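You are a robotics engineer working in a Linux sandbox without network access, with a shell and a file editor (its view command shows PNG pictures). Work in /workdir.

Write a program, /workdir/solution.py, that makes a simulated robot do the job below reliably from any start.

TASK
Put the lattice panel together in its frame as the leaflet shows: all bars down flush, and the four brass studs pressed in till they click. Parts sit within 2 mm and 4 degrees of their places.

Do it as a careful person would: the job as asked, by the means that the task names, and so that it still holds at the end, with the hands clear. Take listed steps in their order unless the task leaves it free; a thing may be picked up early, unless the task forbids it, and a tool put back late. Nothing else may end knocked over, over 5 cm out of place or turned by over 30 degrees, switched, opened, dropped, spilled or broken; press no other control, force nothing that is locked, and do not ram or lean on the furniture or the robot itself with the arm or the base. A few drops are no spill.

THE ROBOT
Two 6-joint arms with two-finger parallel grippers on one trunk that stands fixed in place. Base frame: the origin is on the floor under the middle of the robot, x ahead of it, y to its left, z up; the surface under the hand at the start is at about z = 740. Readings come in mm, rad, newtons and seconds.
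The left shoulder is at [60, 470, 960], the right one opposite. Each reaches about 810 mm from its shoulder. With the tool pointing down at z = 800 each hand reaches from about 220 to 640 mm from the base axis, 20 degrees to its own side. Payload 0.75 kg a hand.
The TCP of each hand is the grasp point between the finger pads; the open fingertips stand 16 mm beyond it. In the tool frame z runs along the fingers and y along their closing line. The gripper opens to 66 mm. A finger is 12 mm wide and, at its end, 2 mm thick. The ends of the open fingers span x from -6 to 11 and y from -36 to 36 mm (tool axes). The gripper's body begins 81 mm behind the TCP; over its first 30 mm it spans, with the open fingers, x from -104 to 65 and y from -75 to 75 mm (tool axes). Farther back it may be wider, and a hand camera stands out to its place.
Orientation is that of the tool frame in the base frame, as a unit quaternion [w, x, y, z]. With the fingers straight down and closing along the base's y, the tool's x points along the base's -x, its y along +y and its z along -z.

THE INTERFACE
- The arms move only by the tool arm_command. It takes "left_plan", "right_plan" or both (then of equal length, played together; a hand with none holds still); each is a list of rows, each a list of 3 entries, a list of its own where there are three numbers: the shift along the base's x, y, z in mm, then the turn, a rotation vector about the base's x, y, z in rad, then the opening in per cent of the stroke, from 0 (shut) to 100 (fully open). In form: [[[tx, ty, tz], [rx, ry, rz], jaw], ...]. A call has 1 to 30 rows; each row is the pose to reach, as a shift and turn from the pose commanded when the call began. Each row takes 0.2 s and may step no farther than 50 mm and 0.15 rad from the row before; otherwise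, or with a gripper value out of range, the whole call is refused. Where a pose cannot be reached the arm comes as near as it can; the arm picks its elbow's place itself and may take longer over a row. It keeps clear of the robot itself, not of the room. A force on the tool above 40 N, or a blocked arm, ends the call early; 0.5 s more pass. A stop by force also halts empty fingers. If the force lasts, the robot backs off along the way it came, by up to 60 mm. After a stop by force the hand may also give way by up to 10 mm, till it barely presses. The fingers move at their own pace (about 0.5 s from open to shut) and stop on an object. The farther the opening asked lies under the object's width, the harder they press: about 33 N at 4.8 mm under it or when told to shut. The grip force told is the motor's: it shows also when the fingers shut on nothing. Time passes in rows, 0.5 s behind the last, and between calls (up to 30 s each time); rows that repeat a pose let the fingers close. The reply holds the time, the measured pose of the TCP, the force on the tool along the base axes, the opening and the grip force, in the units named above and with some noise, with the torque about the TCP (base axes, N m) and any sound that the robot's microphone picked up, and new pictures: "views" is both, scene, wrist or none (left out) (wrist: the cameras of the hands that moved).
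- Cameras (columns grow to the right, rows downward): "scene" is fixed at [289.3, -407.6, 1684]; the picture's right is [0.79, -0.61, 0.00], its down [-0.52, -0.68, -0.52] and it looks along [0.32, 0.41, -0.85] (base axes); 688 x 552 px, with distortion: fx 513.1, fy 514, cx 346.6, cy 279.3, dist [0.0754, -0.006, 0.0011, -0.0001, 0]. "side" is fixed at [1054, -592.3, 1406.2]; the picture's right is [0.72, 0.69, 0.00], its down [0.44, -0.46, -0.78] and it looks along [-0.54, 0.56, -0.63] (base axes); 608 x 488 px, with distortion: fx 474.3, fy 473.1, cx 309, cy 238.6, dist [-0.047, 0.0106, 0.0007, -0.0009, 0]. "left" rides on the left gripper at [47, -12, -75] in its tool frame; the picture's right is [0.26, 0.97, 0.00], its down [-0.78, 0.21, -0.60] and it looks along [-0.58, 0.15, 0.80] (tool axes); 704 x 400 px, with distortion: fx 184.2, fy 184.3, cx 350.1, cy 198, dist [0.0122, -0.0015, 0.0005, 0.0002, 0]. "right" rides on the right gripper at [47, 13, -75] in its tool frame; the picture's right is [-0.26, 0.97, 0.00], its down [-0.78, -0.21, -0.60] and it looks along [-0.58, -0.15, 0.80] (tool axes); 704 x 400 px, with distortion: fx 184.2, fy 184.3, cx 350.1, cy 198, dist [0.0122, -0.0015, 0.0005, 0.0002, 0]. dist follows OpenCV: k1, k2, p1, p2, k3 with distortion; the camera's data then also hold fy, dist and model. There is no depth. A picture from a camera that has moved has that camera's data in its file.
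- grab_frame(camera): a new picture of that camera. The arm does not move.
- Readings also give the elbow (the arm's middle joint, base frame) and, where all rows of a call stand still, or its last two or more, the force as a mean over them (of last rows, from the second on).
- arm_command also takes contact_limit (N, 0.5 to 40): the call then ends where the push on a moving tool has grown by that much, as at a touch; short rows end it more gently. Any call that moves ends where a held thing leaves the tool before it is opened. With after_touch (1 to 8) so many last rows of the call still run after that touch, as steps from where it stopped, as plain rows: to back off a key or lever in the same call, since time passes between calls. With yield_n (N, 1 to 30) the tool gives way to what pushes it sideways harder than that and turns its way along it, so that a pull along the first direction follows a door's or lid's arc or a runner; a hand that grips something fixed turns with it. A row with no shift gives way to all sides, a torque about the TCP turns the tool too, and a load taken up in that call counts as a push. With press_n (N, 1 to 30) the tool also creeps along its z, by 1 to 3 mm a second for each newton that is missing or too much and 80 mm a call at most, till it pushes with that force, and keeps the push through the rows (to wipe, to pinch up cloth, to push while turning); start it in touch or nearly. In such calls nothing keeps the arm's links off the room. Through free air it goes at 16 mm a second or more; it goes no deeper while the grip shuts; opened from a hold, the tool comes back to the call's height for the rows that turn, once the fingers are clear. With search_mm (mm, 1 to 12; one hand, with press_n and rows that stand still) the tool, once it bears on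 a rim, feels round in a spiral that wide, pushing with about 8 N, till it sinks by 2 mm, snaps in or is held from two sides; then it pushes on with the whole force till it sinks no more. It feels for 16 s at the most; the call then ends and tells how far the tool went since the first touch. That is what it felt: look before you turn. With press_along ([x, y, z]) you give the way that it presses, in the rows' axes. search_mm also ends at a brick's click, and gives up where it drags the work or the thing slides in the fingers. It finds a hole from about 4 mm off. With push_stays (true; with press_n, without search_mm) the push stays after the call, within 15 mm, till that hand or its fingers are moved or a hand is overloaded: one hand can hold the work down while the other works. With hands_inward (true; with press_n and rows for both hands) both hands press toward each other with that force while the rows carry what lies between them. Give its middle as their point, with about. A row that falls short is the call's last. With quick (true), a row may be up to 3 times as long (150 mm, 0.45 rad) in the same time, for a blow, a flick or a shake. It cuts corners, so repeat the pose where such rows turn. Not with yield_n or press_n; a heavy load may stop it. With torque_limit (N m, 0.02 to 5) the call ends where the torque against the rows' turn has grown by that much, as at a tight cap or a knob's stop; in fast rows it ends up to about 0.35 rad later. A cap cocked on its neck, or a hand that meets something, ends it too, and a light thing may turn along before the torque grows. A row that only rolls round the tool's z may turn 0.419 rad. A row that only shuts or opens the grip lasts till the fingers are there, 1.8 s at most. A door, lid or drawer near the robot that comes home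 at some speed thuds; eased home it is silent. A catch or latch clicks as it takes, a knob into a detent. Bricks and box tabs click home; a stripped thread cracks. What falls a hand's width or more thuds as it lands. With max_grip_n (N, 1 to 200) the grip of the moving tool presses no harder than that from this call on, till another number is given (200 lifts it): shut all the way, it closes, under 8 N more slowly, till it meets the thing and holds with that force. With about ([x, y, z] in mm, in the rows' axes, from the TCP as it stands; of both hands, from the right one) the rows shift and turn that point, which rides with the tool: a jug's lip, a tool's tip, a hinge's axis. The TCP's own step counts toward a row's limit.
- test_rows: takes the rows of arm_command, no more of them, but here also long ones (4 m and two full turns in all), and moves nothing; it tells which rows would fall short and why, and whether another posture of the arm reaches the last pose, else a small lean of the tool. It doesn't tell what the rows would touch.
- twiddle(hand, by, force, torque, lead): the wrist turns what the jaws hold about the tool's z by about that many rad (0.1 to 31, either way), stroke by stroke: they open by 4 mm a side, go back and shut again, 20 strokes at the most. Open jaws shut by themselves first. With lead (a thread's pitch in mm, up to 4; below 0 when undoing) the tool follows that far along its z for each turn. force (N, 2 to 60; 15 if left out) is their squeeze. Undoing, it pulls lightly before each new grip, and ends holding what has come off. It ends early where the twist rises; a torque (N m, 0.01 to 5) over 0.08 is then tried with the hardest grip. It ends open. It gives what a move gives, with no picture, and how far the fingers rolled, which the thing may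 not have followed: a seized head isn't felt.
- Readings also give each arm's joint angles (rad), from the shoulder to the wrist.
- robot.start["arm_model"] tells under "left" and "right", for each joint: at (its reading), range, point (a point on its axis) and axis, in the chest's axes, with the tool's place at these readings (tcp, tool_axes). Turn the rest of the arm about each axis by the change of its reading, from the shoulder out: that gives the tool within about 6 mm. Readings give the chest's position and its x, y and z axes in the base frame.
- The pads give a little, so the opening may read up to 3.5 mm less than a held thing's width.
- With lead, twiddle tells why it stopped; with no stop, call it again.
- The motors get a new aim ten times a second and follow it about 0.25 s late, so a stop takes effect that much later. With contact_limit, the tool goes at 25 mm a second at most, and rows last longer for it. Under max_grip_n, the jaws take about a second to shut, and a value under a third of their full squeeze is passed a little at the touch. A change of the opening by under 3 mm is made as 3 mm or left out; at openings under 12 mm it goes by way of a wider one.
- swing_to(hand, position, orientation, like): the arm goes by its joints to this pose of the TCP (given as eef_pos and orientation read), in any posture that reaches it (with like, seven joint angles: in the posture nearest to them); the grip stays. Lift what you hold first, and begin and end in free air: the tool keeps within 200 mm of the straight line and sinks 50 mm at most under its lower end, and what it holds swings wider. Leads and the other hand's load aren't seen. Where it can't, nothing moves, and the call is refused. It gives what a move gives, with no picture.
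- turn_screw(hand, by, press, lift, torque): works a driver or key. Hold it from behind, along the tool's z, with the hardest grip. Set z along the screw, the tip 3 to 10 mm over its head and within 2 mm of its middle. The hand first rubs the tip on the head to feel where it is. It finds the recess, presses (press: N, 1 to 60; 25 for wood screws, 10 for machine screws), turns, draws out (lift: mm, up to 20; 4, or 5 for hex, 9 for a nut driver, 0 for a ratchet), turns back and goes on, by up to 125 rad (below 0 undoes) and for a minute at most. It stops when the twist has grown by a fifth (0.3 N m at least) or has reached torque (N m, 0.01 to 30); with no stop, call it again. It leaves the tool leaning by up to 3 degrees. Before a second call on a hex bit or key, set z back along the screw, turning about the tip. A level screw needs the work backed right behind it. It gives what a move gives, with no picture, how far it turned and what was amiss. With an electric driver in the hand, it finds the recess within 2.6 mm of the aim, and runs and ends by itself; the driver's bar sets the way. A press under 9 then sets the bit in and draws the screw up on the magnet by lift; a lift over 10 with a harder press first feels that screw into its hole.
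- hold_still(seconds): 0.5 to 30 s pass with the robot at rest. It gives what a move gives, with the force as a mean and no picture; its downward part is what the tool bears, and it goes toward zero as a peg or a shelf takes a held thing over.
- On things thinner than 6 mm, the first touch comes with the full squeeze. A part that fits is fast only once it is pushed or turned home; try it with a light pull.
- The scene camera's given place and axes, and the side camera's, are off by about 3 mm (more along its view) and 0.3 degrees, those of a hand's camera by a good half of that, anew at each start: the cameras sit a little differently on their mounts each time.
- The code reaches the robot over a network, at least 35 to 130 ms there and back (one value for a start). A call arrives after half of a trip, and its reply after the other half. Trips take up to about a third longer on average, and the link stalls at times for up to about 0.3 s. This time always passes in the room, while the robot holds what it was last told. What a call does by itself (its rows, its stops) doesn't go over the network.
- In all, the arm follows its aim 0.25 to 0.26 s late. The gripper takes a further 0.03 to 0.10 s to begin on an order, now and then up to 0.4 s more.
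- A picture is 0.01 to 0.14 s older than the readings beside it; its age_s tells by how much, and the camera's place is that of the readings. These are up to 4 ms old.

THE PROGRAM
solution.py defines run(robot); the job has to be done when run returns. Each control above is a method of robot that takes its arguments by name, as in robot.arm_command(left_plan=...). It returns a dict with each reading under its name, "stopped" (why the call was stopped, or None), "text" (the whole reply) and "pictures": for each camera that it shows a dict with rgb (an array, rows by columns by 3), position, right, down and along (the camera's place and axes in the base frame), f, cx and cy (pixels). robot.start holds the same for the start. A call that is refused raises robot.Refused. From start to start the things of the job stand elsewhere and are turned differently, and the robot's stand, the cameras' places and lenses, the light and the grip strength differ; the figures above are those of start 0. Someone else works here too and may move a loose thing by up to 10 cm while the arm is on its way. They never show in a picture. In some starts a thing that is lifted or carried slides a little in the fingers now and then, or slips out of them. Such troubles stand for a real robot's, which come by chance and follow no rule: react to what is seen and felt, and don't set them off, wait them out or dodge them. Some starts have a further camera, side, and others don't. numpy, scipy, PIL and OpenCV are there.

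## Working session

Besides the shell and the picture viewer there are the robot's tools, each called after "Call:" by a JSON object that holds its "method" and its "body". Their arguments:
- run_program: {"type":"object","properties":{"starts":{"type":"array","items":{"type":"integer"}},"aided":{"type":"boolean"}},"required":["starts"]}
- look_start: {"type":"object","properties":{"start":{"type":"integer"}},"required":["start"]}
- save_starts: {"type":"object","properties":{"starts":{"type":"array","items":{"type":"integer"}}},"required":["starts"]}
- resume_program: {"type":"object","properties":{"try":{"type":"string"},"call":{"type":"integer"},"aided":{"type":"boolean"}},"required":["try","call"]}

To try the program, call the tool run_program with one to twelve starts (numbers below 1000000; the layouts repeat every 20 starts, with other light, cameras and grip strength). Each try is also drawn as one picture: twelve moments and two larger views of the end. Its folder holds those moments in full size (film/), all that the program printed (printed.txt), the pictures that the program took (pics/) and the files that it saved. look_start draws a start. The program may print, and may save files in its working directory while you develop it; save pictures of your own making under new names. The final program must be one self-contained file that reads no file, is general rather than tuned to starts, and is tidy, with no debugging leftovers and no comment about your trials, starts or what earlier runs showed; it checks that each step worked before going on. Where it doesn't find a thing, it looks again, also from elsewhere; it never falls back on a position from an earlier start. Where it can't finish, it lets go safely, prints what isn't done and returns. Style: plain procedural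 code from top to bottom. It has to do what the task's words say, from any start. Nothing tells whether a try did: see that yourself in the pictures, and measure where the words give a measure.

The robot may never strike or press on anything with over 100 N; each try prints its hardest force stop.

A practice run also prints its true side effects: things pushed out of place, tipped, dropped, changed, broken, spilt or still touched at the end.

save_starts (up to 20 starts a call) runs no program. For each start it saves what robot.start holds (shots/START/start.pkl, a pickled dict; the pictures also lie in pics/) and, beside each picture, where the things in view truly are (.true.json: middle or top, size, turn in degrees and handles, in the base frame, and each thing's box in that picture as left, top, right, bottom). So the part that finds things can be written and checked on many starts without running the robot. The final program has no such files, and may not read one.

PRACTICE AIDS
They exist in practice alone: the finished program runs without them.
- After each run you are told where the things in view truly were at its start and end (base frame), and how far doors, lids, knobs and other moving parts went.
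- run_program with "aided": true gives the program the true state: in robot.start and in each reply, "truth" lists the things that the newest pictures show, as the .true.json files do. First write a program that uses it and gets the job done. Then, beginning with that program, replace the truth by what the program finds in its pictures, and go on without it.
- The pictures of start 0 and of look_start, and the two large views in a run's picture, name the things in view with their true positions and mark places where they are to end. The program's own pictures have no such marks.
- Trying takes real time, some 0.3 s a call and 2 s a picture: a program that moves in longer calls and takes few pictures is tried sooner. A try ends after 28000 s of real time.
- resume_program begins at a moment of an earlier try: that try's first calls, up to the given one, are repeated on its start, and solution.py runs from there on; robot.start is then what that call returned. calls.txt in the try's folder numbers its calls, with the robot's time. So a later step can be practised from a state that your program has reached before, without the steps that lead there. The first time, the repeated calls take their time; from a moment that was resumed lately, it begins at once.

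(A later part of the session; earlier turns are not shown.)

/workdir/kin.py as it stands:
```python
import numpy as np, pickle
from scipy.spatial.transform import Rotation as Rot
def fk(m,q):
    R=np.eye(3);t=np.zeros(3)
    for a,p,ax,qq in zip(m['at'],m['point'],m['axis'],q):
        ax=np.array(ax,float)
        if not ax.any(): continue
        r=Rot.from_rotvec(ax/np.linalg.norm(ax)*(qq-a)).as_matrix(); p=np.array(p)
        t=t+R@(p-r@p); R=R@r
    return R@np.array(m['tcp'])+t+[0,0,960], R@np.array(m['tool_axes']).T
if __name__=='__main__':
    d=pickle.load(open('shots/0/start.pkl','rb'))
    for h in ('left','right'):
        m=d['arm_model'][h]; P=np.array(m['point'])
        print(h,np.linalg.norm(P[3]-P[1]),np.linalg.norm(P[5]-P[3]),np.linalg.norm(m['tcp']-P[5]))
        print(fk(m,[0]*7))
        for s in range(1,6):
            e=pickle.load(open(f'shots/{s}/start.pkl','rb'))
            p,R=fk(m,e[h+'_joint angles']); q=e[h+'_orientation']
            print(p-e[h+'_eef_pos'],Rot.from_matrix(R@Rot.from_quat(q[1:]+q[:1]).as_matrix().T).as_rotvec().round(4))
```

View /workdir/pics/a.png

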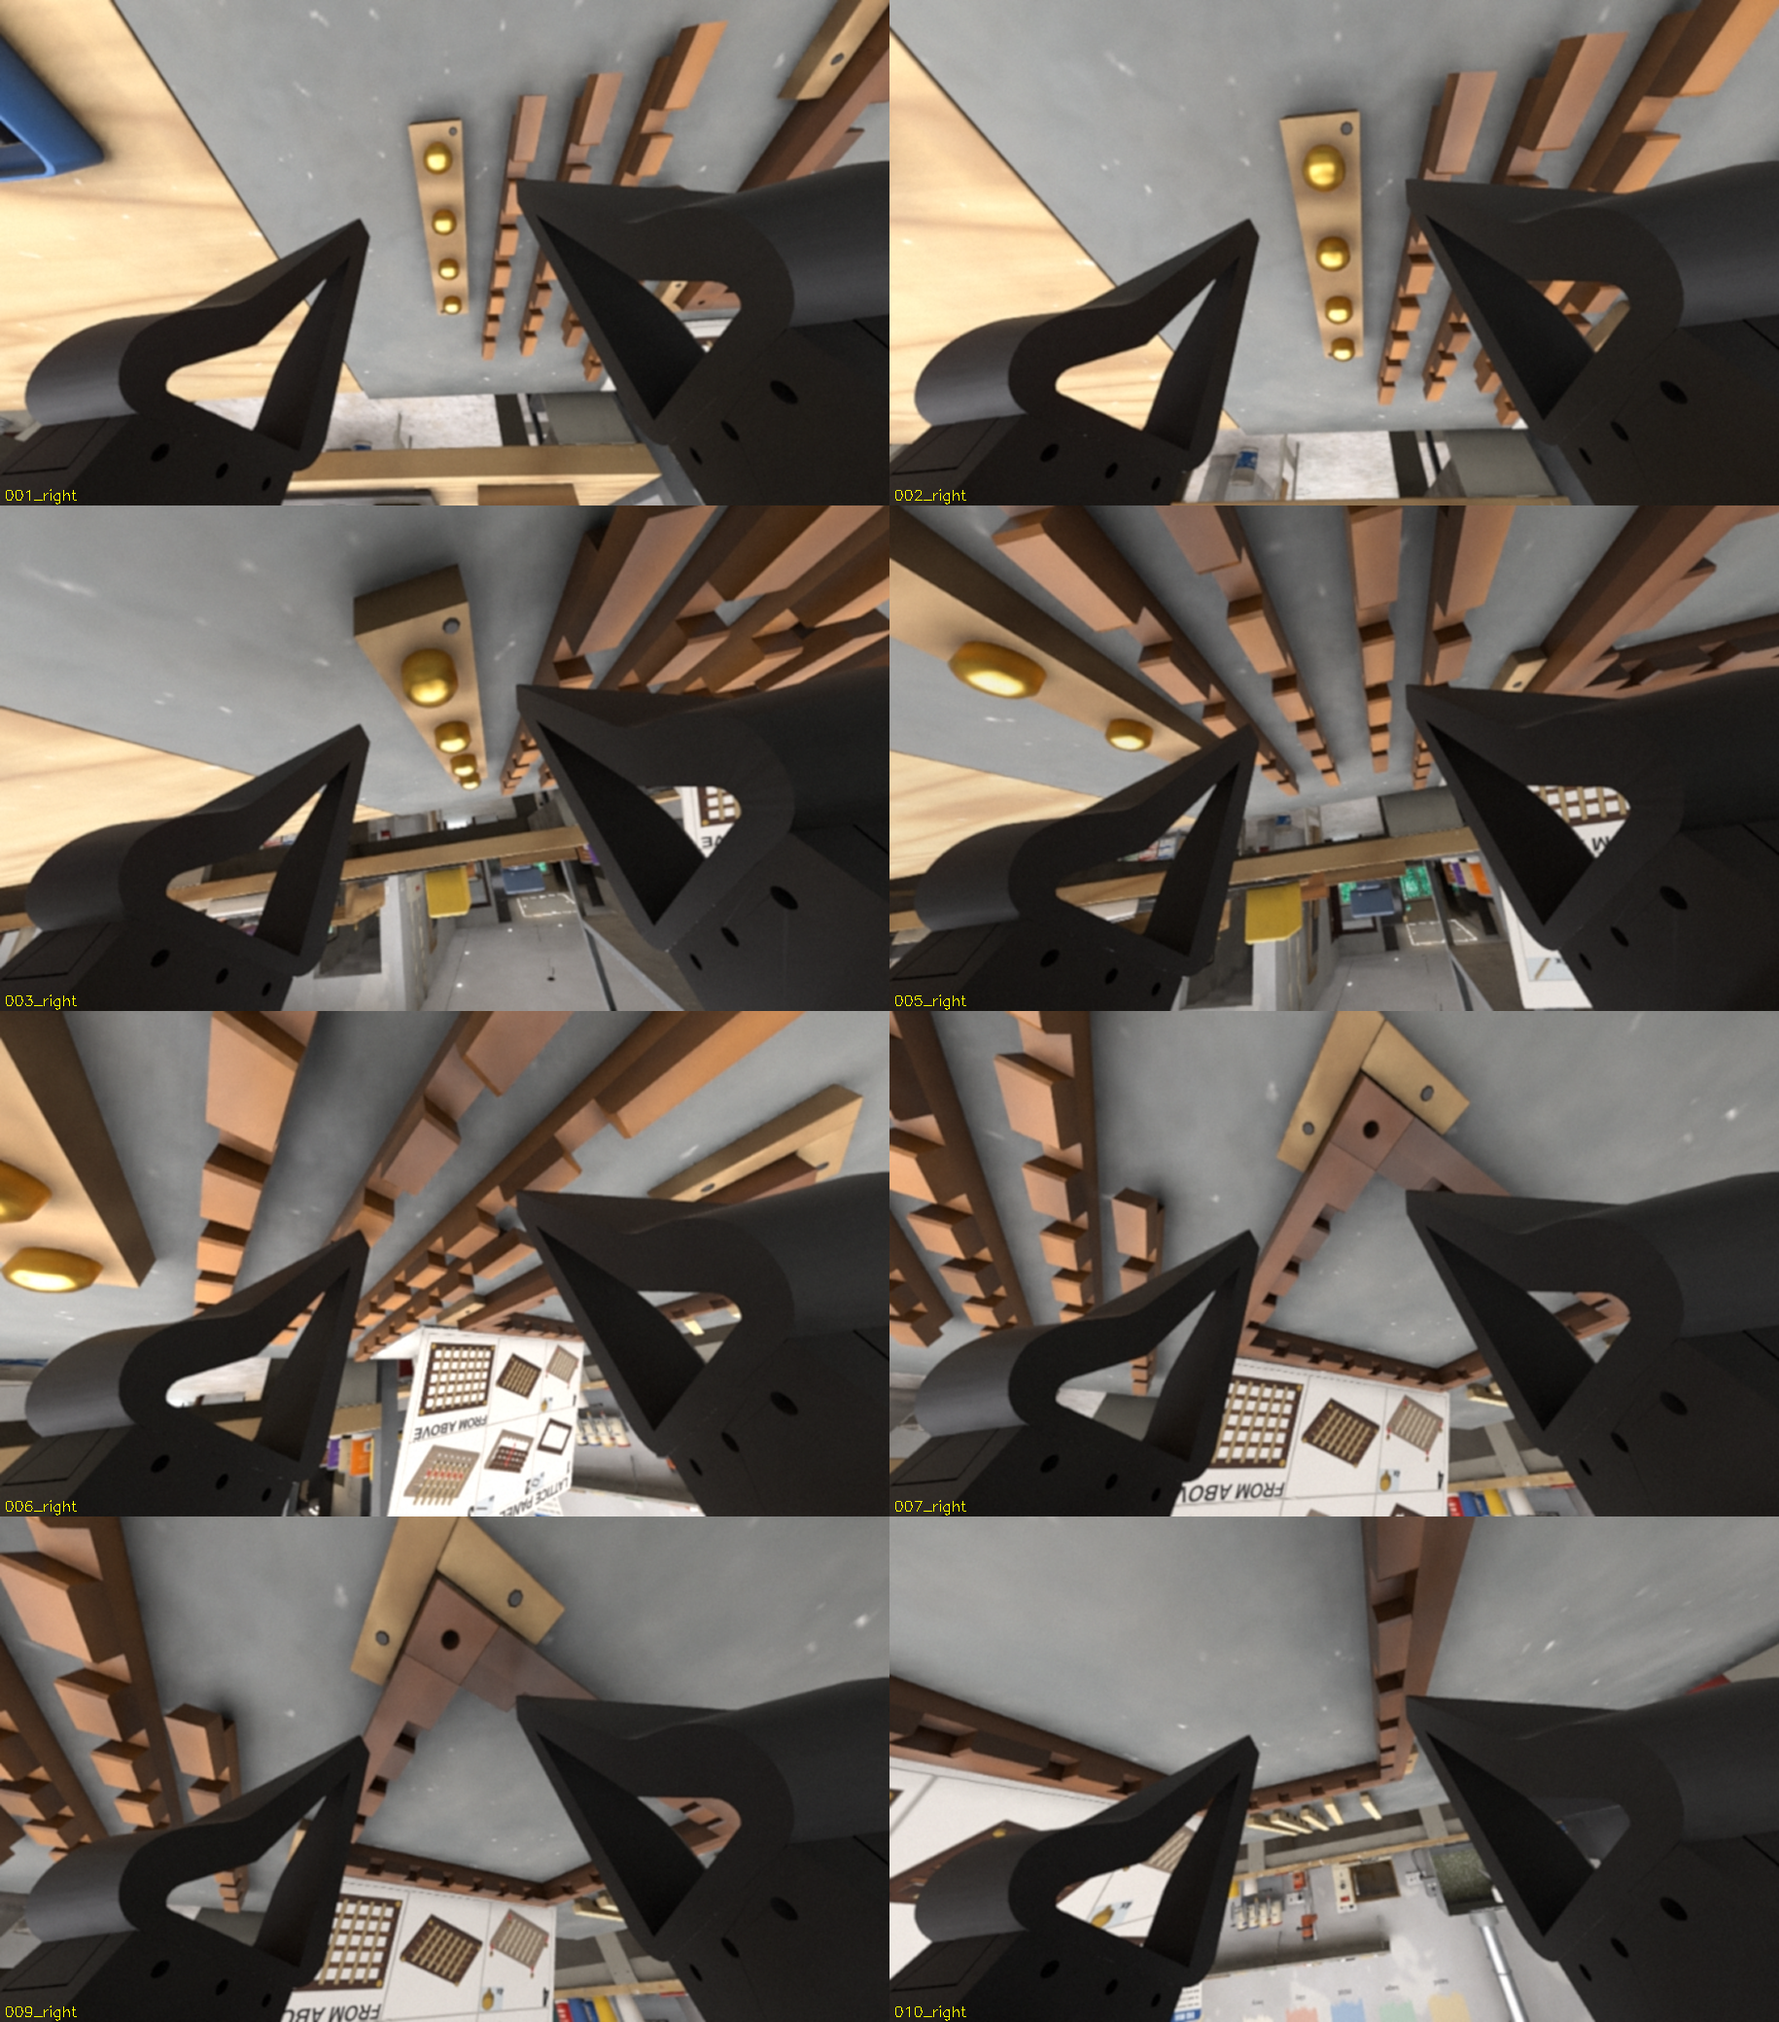

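View /workdir/pics/b.png

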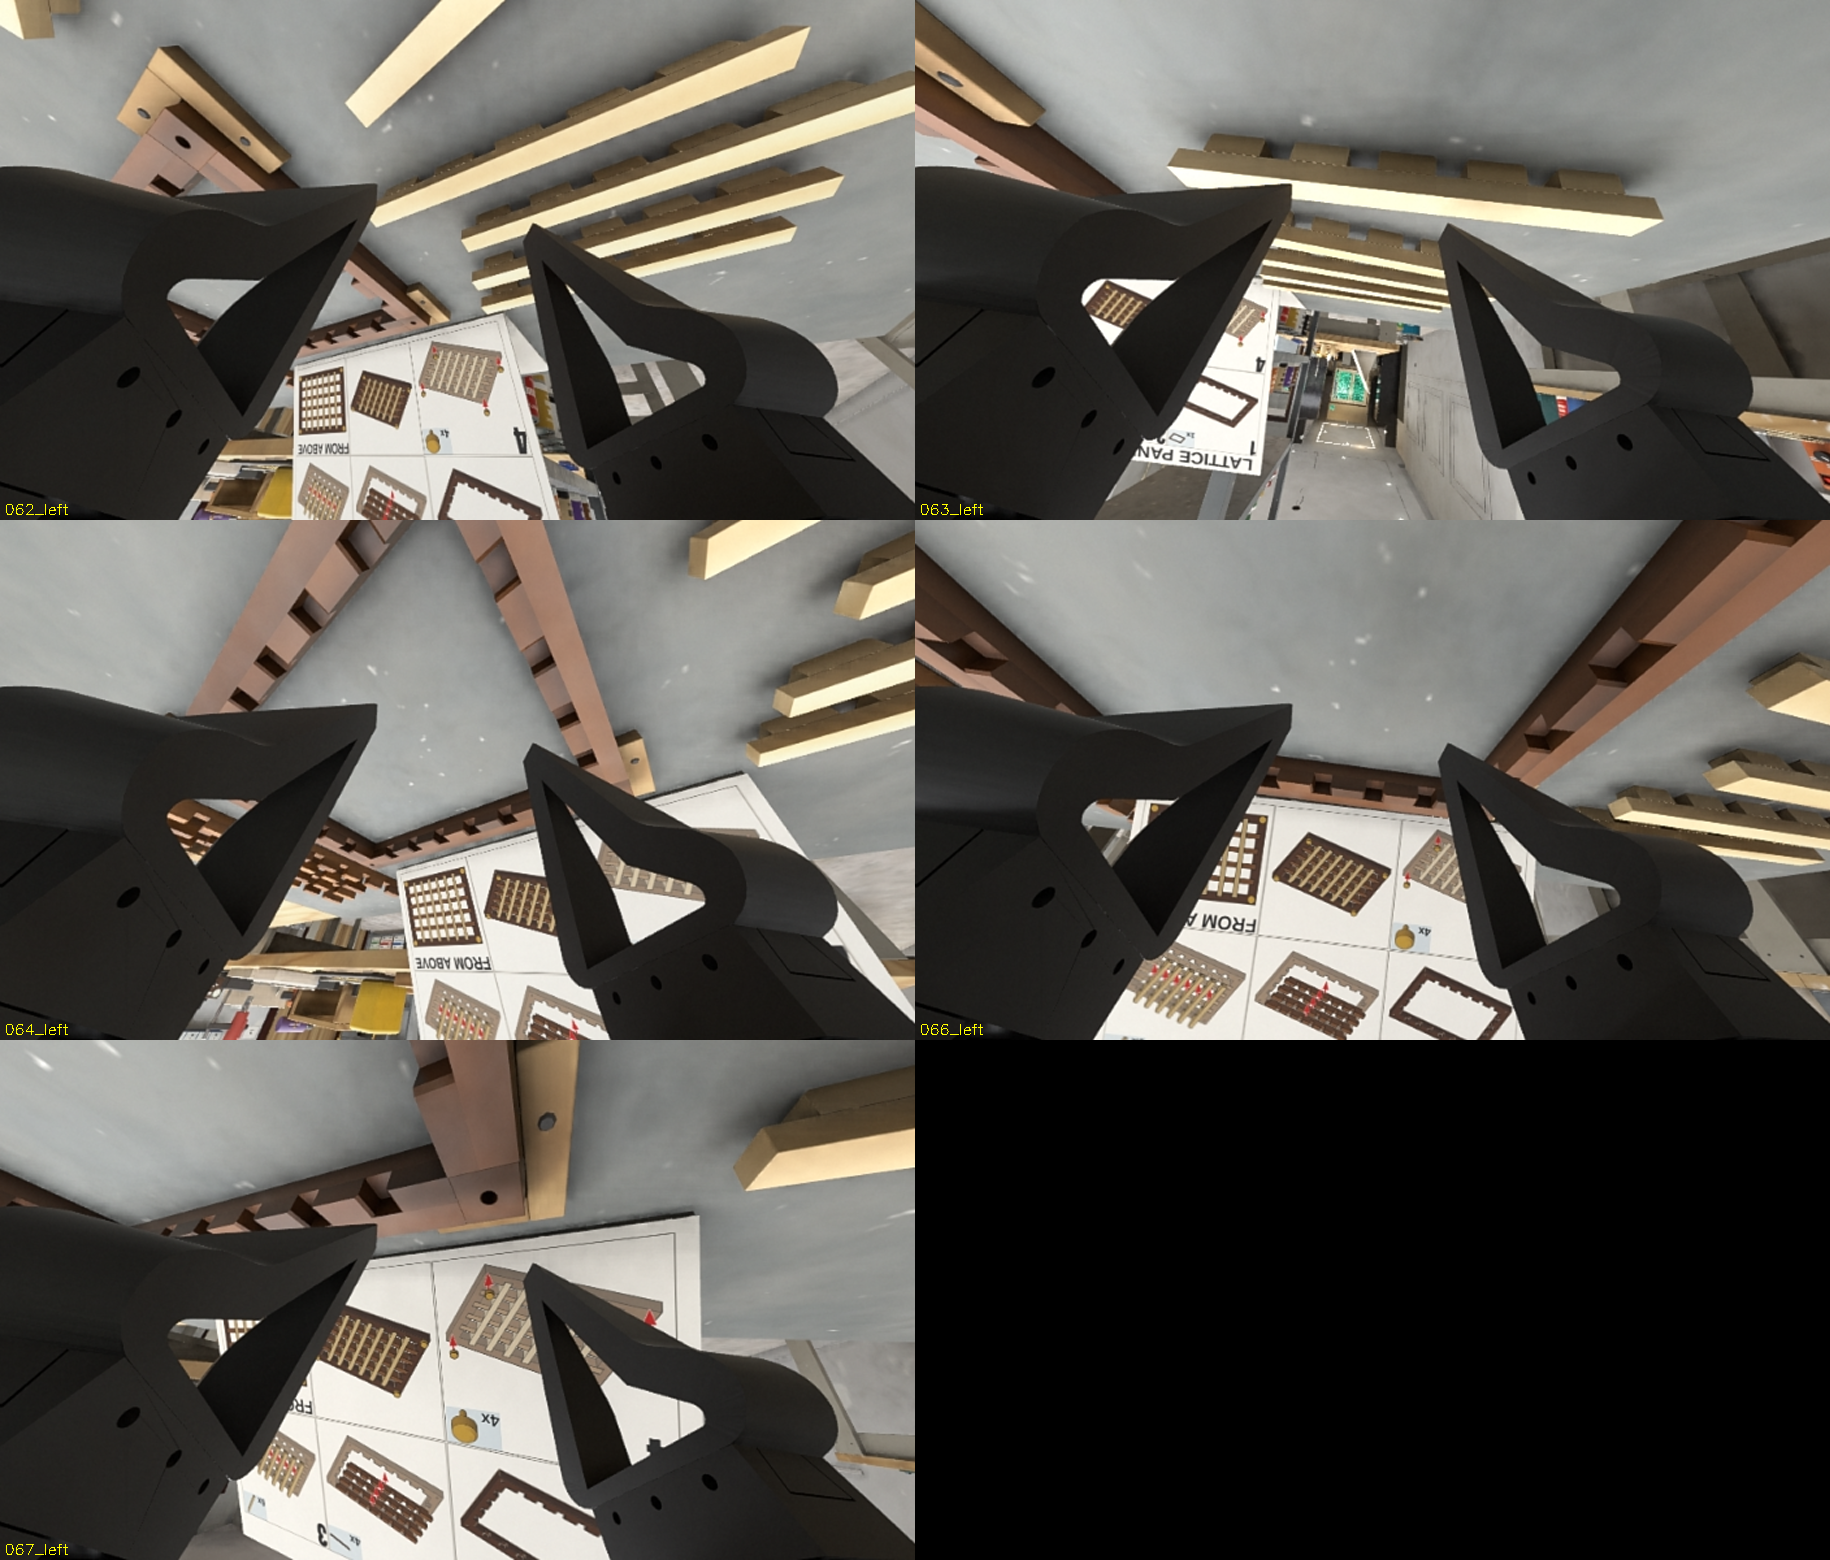

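```bash
cd /workdir; cat > crop.py <<'E'
import sys,cv2,numpy as np
# crop.py out scale cols gamma file:x0,y0,w,h ...
out,sc,cols,g=sys.argv[1],float(sys.argv[2]),int(sys.argv[3]),float(sys.argv[4]);L=[]
for a in sys.argv[5:]:
    f,b=a.split(':');x,y,w,h=map(int,b.split(','))
    i=cv2.imread(f)[y:y+h,x:x+w];c=np.zeros((h,w,3),np.uint8);c[:i.shape[0],:i.shape[1]]=i
    c=(255*(c/255.)**g).astype(np.uint8)
    L.append(cv2.resize(c,None,fx=sc,fy=sc,interpolation=cv2.INTER_CUBIC))
while len(L)%cols:L.append(np.zeros_like(L[0]))
cv2.imwrite(out,np.vstack([np.hstack(L[i:i+cols]) for i in range(0,len(L),cols)]))
E
P=runs/004_start0/pics; python3 crop.py pics/a.png 4 2 .6 $P/066_left.png:470,30,180,130 $P/067_left.png:250,10,180,130 $P/063_left.png:185,80,180,130 $P/006_right.png:130,50,180,130  $P/003_right.png:260,60,180,130 $P/005_right.png:30,70,180,130
```

```text
(no output)
```

View /workdir/pics/a.png

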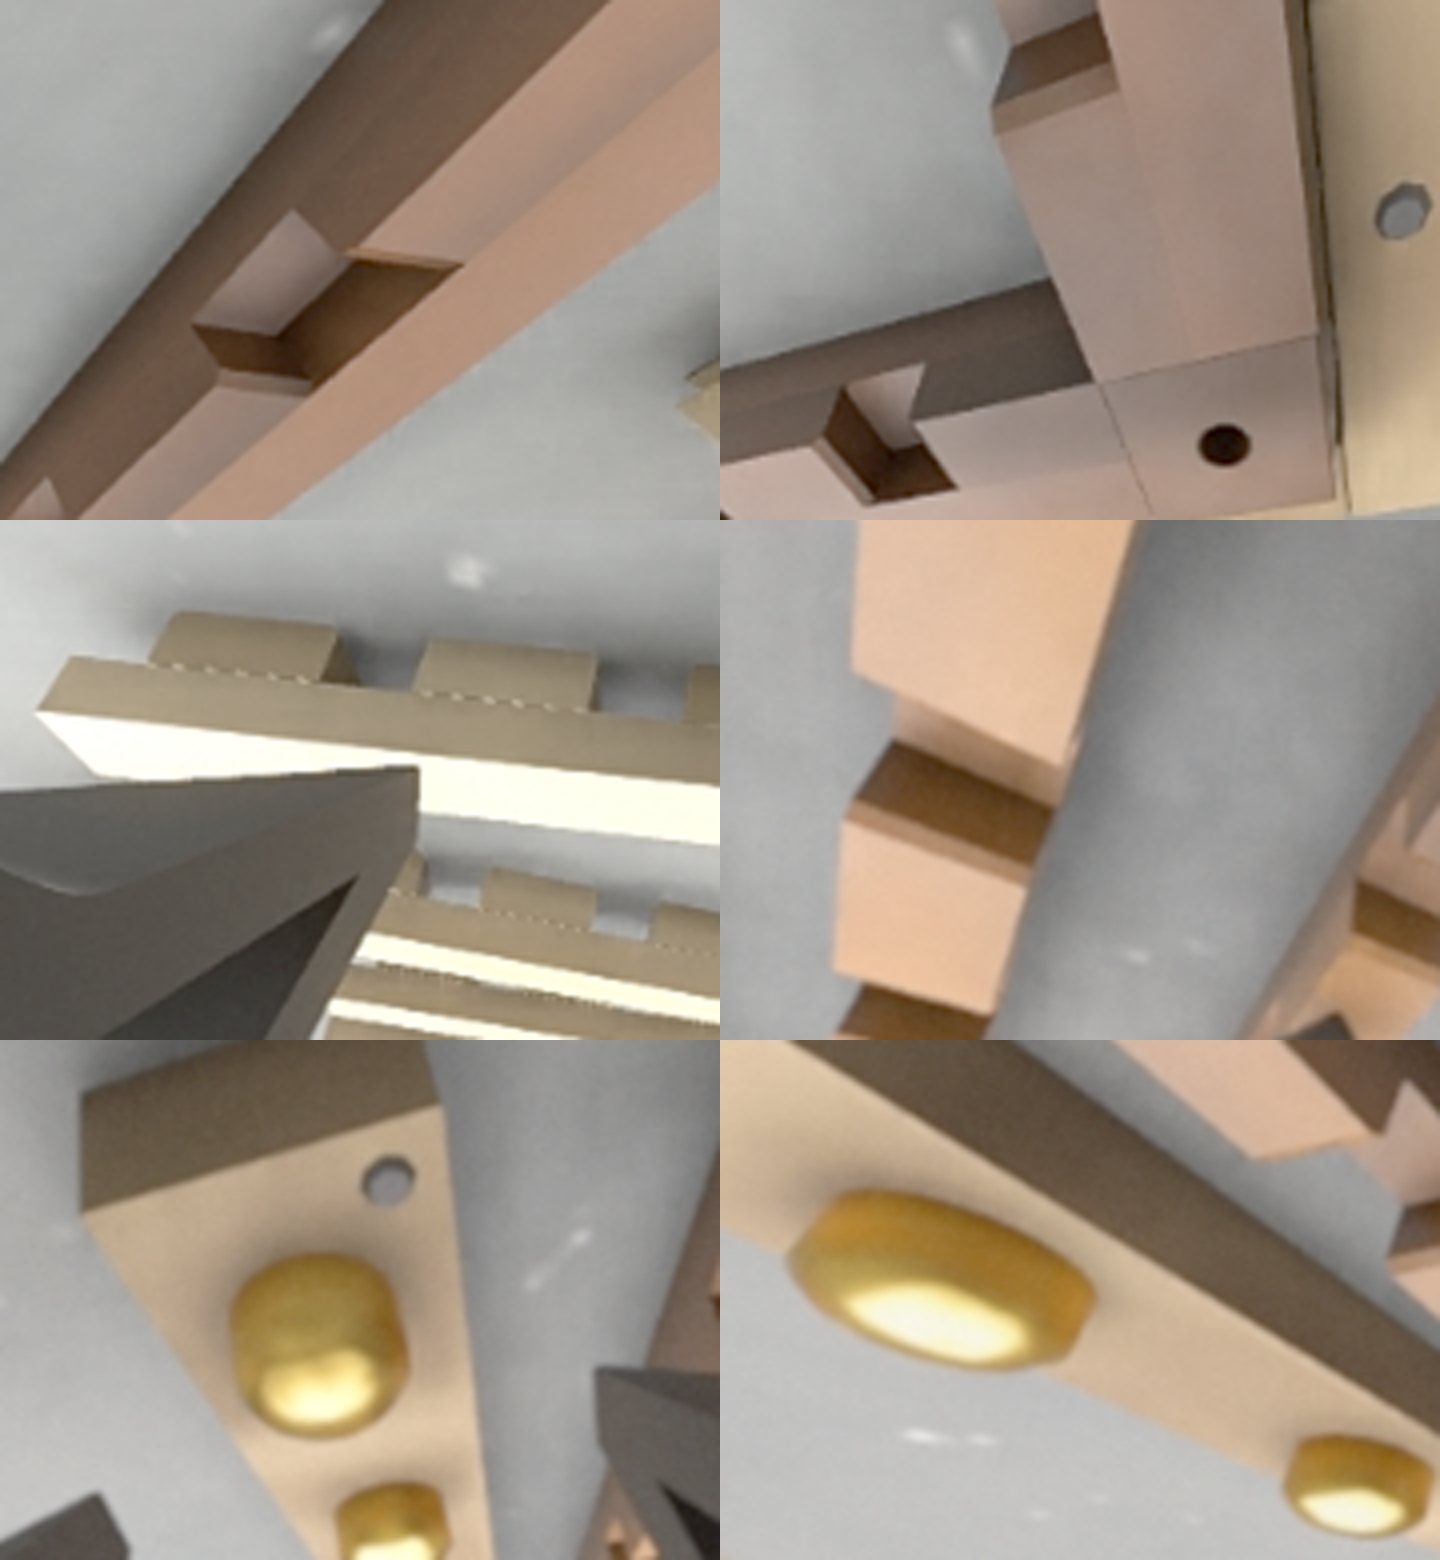

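```bash
cd /workdir; cat >> kin.py <<'E'
def chain(m,q):
    R=np.eye(3);t=np.zeros(3);A=[];P=[]
    for a,p,ax,qq in zip(m['at'],m['point'],m['axis'],q):
        ax=np.array(ax,float)
        if not ax.any(): continue
        ax/=np.linalg.norm(ax);p=np.array(p)
        A.append(R@ax);P.append(R@p+t+[0,0,960])
        r=Rot.from_rotvec(ax*(qq-a)).as_matrix()
        t=t+R@(p-r@p); R=R@r
    p=R@np.array(m['tcp'])+t+[0,0,960];A=np.array(A);P=np.array(P)
    T=Rot.from_matrix(R@np.array(m['tool_axes']).T).as_matrix()
    return p,T,np.vstack([np.cross(A,p-P).T,A.T])
I6=[0,1,3,4,5,6]
def ik(m,p,R,q):
    q=np.array(q,float)
    for i in range(50):
        a,A,J=chain(m,q)
        e=np.r_[p-a,Rot.from_matrix(R@A.T).as_rotvec()]
        d=np.linalg.solve(J,e); d*=min(1,.2/np.abs(d).max()); q[I6]+=d
        if np.abs(d).max()<1e-7:break
    return q
E
cat > an1.py <<'E'
from kin import *
np.set_printoptions(linewidth=200,suppress=True)
L=pickle.load(open('runs/004_start0/log.pkl','rb'));h='right';m=L['start']['arm_model'][h]
for e in L['log'][:52]:
    r=e['r'];c=e['cmd'][h];q=np.array(r[h+'_joint angles'])
    qc=ik(m,c['p'],c['R'],q);_,_,J=chain(m,q)
    tau=J.T@np.r_[np.array(r[h+'_contact_force'])/1000,r[h+'_wrist_torque']]
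    print('%-7s'%e['tag'],(q[I6]*1000).round().astype(int),((qc-q)[I6]*1000).round().astype(int),tau.round(2))
E
python3 an1.py | tail -52
```

```text
studs   [ 190  501 1534    9 1119   17] [  3  14 -22  -9  -3   1] [0.25 0.8  2.59 0.08 1.56 0.06]
studs2  [ 190  628 1532   10  993   12] [ -1  16 -25 -10  -1   2] [0.22 0.52 2.47 0.09 1.59 0.05]
studs3  [  241   471  2061 -1141   134  1332] [  14   -6   16 -397   11  415] [-0.    1.21 -1.23 -0.11 -0.25 -0.05]
bars    [ 452  709 1443 -370  574  707] [ 11   5  -4 -66 -17  78] [-0.46  0.4   2.57  0.14  1.5   0.02]
bars2   [ 316  689 1548  407  620 -864] [ -1 -15  19  22 -53 -19] [-0.45  0.07  0.27 -0.2   0.   -0.06]
corner  [ 675  819 1148   42 1047 -148] [  4 -11  17 -20 -51  31] [ 0.5   1.27  3.21  0.1   2.15 -0.05]
corner2 [ 696  848 1145   35 1005 -120] [ 10 -12  39 -18 -56  31] [-0.19 -1.7  -1.27 -0.12 -0.35 -0.1 ]
slot1   [  672  1040   827   557   998 -1148] [ -5 -23  45  36 -61 -38] [ 1.8   1.15  3.3  -0.2   2.86  0.01]
ax0     [  672  1040   827   557   998 -1148] [ -6 -19  37  35 -57 -36] [ 1.82  1.02  2.89 -0.1   2.52  0.01]
ax0     [  670  1045   817   557  1004 -1148] [ -5 -20  39  33 -59 -35] [ 1.18  0.72  2.82 -0.15  2.56  0.01]
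ax0     [  668  1049   806   557  1011 -1148] [ -4 -20  42  32 -63 -33] [ 1.68  0.98  3.04 -0.09  2.72  0.01]
ax0     [  668  1056   798   557  1014 -1148] [ -5 -23  41  31 -62 -31] [ 1.21  0.97  3.03 -0.22  2.71 -0.  ]
ax0     [  668  1061   787   555  1018 -1147] [ -6 -24  44  31 -62 -30] [ 1.21  0.92  2.95 -0.22  2.69 -0.06]
ax0     [  668  1061   785   555  1019 -1147] [ -5 -28  54  33 -67 -32] [ 0.66  0.3   1.59 -0.1   1.57 -0.04]
ax0     [  668  1061   791   555  1012 -1147] [ -4 -32  57  34 -64 -34] [-0.43 -0.98 -1.49  0.15 -1.03 -0.01]
ax0     [  668  1061   798   555  1007 -1147] [ -3 -36  58  35 -62 -36] [-0.62 -1.37 -2.08  0.23 -1.46 -0.01]
ax0     [  668  1061   798   555  1007 -1147] [ -2 -40  66  37 -66 -37] [-0.79 -0.93 -1.87  0.11 -1.48 -0.01]
ax0     [  668  1061   812   557  1000 -1148] [ -1 -44  60  36 -63 -38] [-0.55 -1.2  -2.57  0.29 -2.01  0.03]
ax0     [  668  1059   819   559   997 -1150] [  0 -46  60  35 -64 -38] [-1.26 -0.82 -2.59  0.11 -2.29  0.01]
ax0     [  668  1059   829   559   993 -1150] [  1 -50  58  37 -64 -39] [-1.64  0.07 -2.62  0.04 -2.76  0.06]
ax0     [  668  1058   838   560   990 -1154] [  2 -53  57  37 -64 -37] [-1.44 -0.32 -2.88  0.08 -2.77 -0.01]
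ax0     [  668  1058   836   560   995 -1154] [ -1 -41  36  33 -58 -32] [ 0.03  2.51  2.14 -0.43  0.88  0.02]
ax1     [  668  1058   827   560   998 -1154] [  0 -38  38  31 -59 -29] [ 0.69  2.19  2.19 -0.27  1.17 -0.04]
ax1     [  668  1058   813   559  1004 -1148] [  2 -35  46  31 -63 -31] [ 1.35  1.22  2.32 -0.1   1.83 -0.01]
ax1     [  668  1058   812   559  1004 -1148] [  3 -32  41  29 -62 -28] [ 0.82  1.32  1.84 -0.2   1.32 -0.08]
ax1     [  668  1058   806   557  1005 -1143] [  4 -29  40  29 -61 -29] [ 0.57  1.87  2.91 -0.41  2.05 -0.04]
ax1     [  668  1058   796   553  1009 -1138] [  6 -26  44  32 -63 -30] [ 1.25  0.76  2.57 -0.15  2.35 -0.06]
ax1     [  668  1058   794   553  1009 -1138] [  4 -29  52  33 -65 -34] [ 0.24 -0.19  0.64 -0.03  0.8  -0.02]
ax1     [  668  1058   796   553  1004 -1138] [  3 -32  57  35 -62 -38] [-0.93 -1.43 -1.75  0.11 -1.12  0.02]
ax1     [  668  1058   799   555  1004 -1140] [  2 -35  60  35 -63 -39] [-0.07 -0.92 -1.62  0.23 -1.22  0.01]
ax1     [  668  1058   805   555  1004 -1145] [  0 -38  60  36 -65 -38] [-0.26 -0.8  -1.78  0.24 -1.39  0.06]
ax1     [  668  1058   815   557  1000 -1148] [ -1 -41  57  36 -63 -38] [-1.05 -0.69 -2.38  0.17 -2.11  0.07]
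ax1     [  668  1058   824   560   997 -1154] [ -2 -44  54  35 -62 -36] [-0.98 -0.74 -2.53  0.19 -2.22  0.02]
ax1     [  668  1058   829   560   995 -1155] [ -4 -47  55  36 -62 -38] [-1.05 -0.48 -2.64  0.17 -2.45  0.03]
ax1     [  667  1056   836   562   993 -1159] [ -4 -48  54  36 -62 -37] [-0.94  0.09 -2.59  0.17 -2.66  0.04]
ax1     [  667  1056   836   562   995 -1159] [  0 -39  36  31 -58 -27] [ 0.45  2.11  1.86 -0.29  0.83 -0.02]
ax2     [  667  1056   836   562   995 -1157] [  0 -41  35  30 -57 -28] [ 0.46  1.67  1.56 -0.18  0.76 -0.01]
ax2     [  667  1056   834   560   998 -1155] [  0 -43  37  31 -58 -28] [ 0.84  1.84  1.71 -0.19  0.85 -0.05]
ax2     [  667  1056   824   559  1004 -1150] [  0 -44  47  32 -62 -32] [ 0.25  2.13  2.11 -0.33  1.07 -0.01]
ax2     [  667  1056   824   559  1005 -1150] [  0 -46  46  31 -62 -31] [ 0.38  1.18  0.79 -0.13  0.25 -0.08]
ax2     [  667  1056   824   559  1005 -1150] [  0 -47  46  30 -60 -30] [-0.04  1.35  0.74 -0.18  0.05 -0.04]
ax2     [  667  1054   822   559  1005 -1150] [  0 -44  48  31 -62 -31] [-0.38  2.08  1.26 -0.35  0.22 -0.01]
ax2     [  667  1054   822   559  1005 -1150] [  0 -42  49  32 -63 -32] [ 0.09  1.08  0.92 -0.15  0.44 -0.03]
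ax2     [  667  1054   822   559  1005 -1150] [  0 -41  49  32 -65 -33] [ 0.2   1.18  1.19 -0.21  0.68 -0.04]
ax2     [  667  1054   822   559  1000 -1150] [  0 -39  49  33 -62 -35] [-0.73  0.03 -0.82 -0.07 -0.86  0.01]
ax2     [  667  1054   822   559   998 -1150] [  0 -37  50  34 -61 -36] [-0.69 -0.54 -1.24  0.07 -1.    0.02]
ax2     [  667  1054   822   559   995 -1150] [  0 -36  50  35 -60 -37] [ 0.06  0.12 -0.56  0.11 -0.62  0.03]
ax2     [  667  1054   822   559   995 -1150] [  0 -34  50  35 -61 -39] [-0.2   0.    0.33 -0.08  0.3   0.03]
ax2     [  667  1054   822   559   995 -1150] [  0 -32  50  36 -63 -40] [-0.12 -0.04  0.5  -0.09  0.52  0.05]
ax2     [  667  1054   822   559   998 -1150] [  0 -37  50  34 -61 -36] [ 0.37  0.66  0.69 -0.04  0.38 -0.01]
hold    [  667  1054   820   559   998 -1150] [  0 -37  52  34 -61 -36] [-0.07  0.98  0.85 -0.18  0.34  0.02]
away    [ 332   93 1838   24 1243  311] [  7 -25  24 -24 -31  27] [ 0.32 -0.25 -2.47  0.22 -1.54 -0.05]
```

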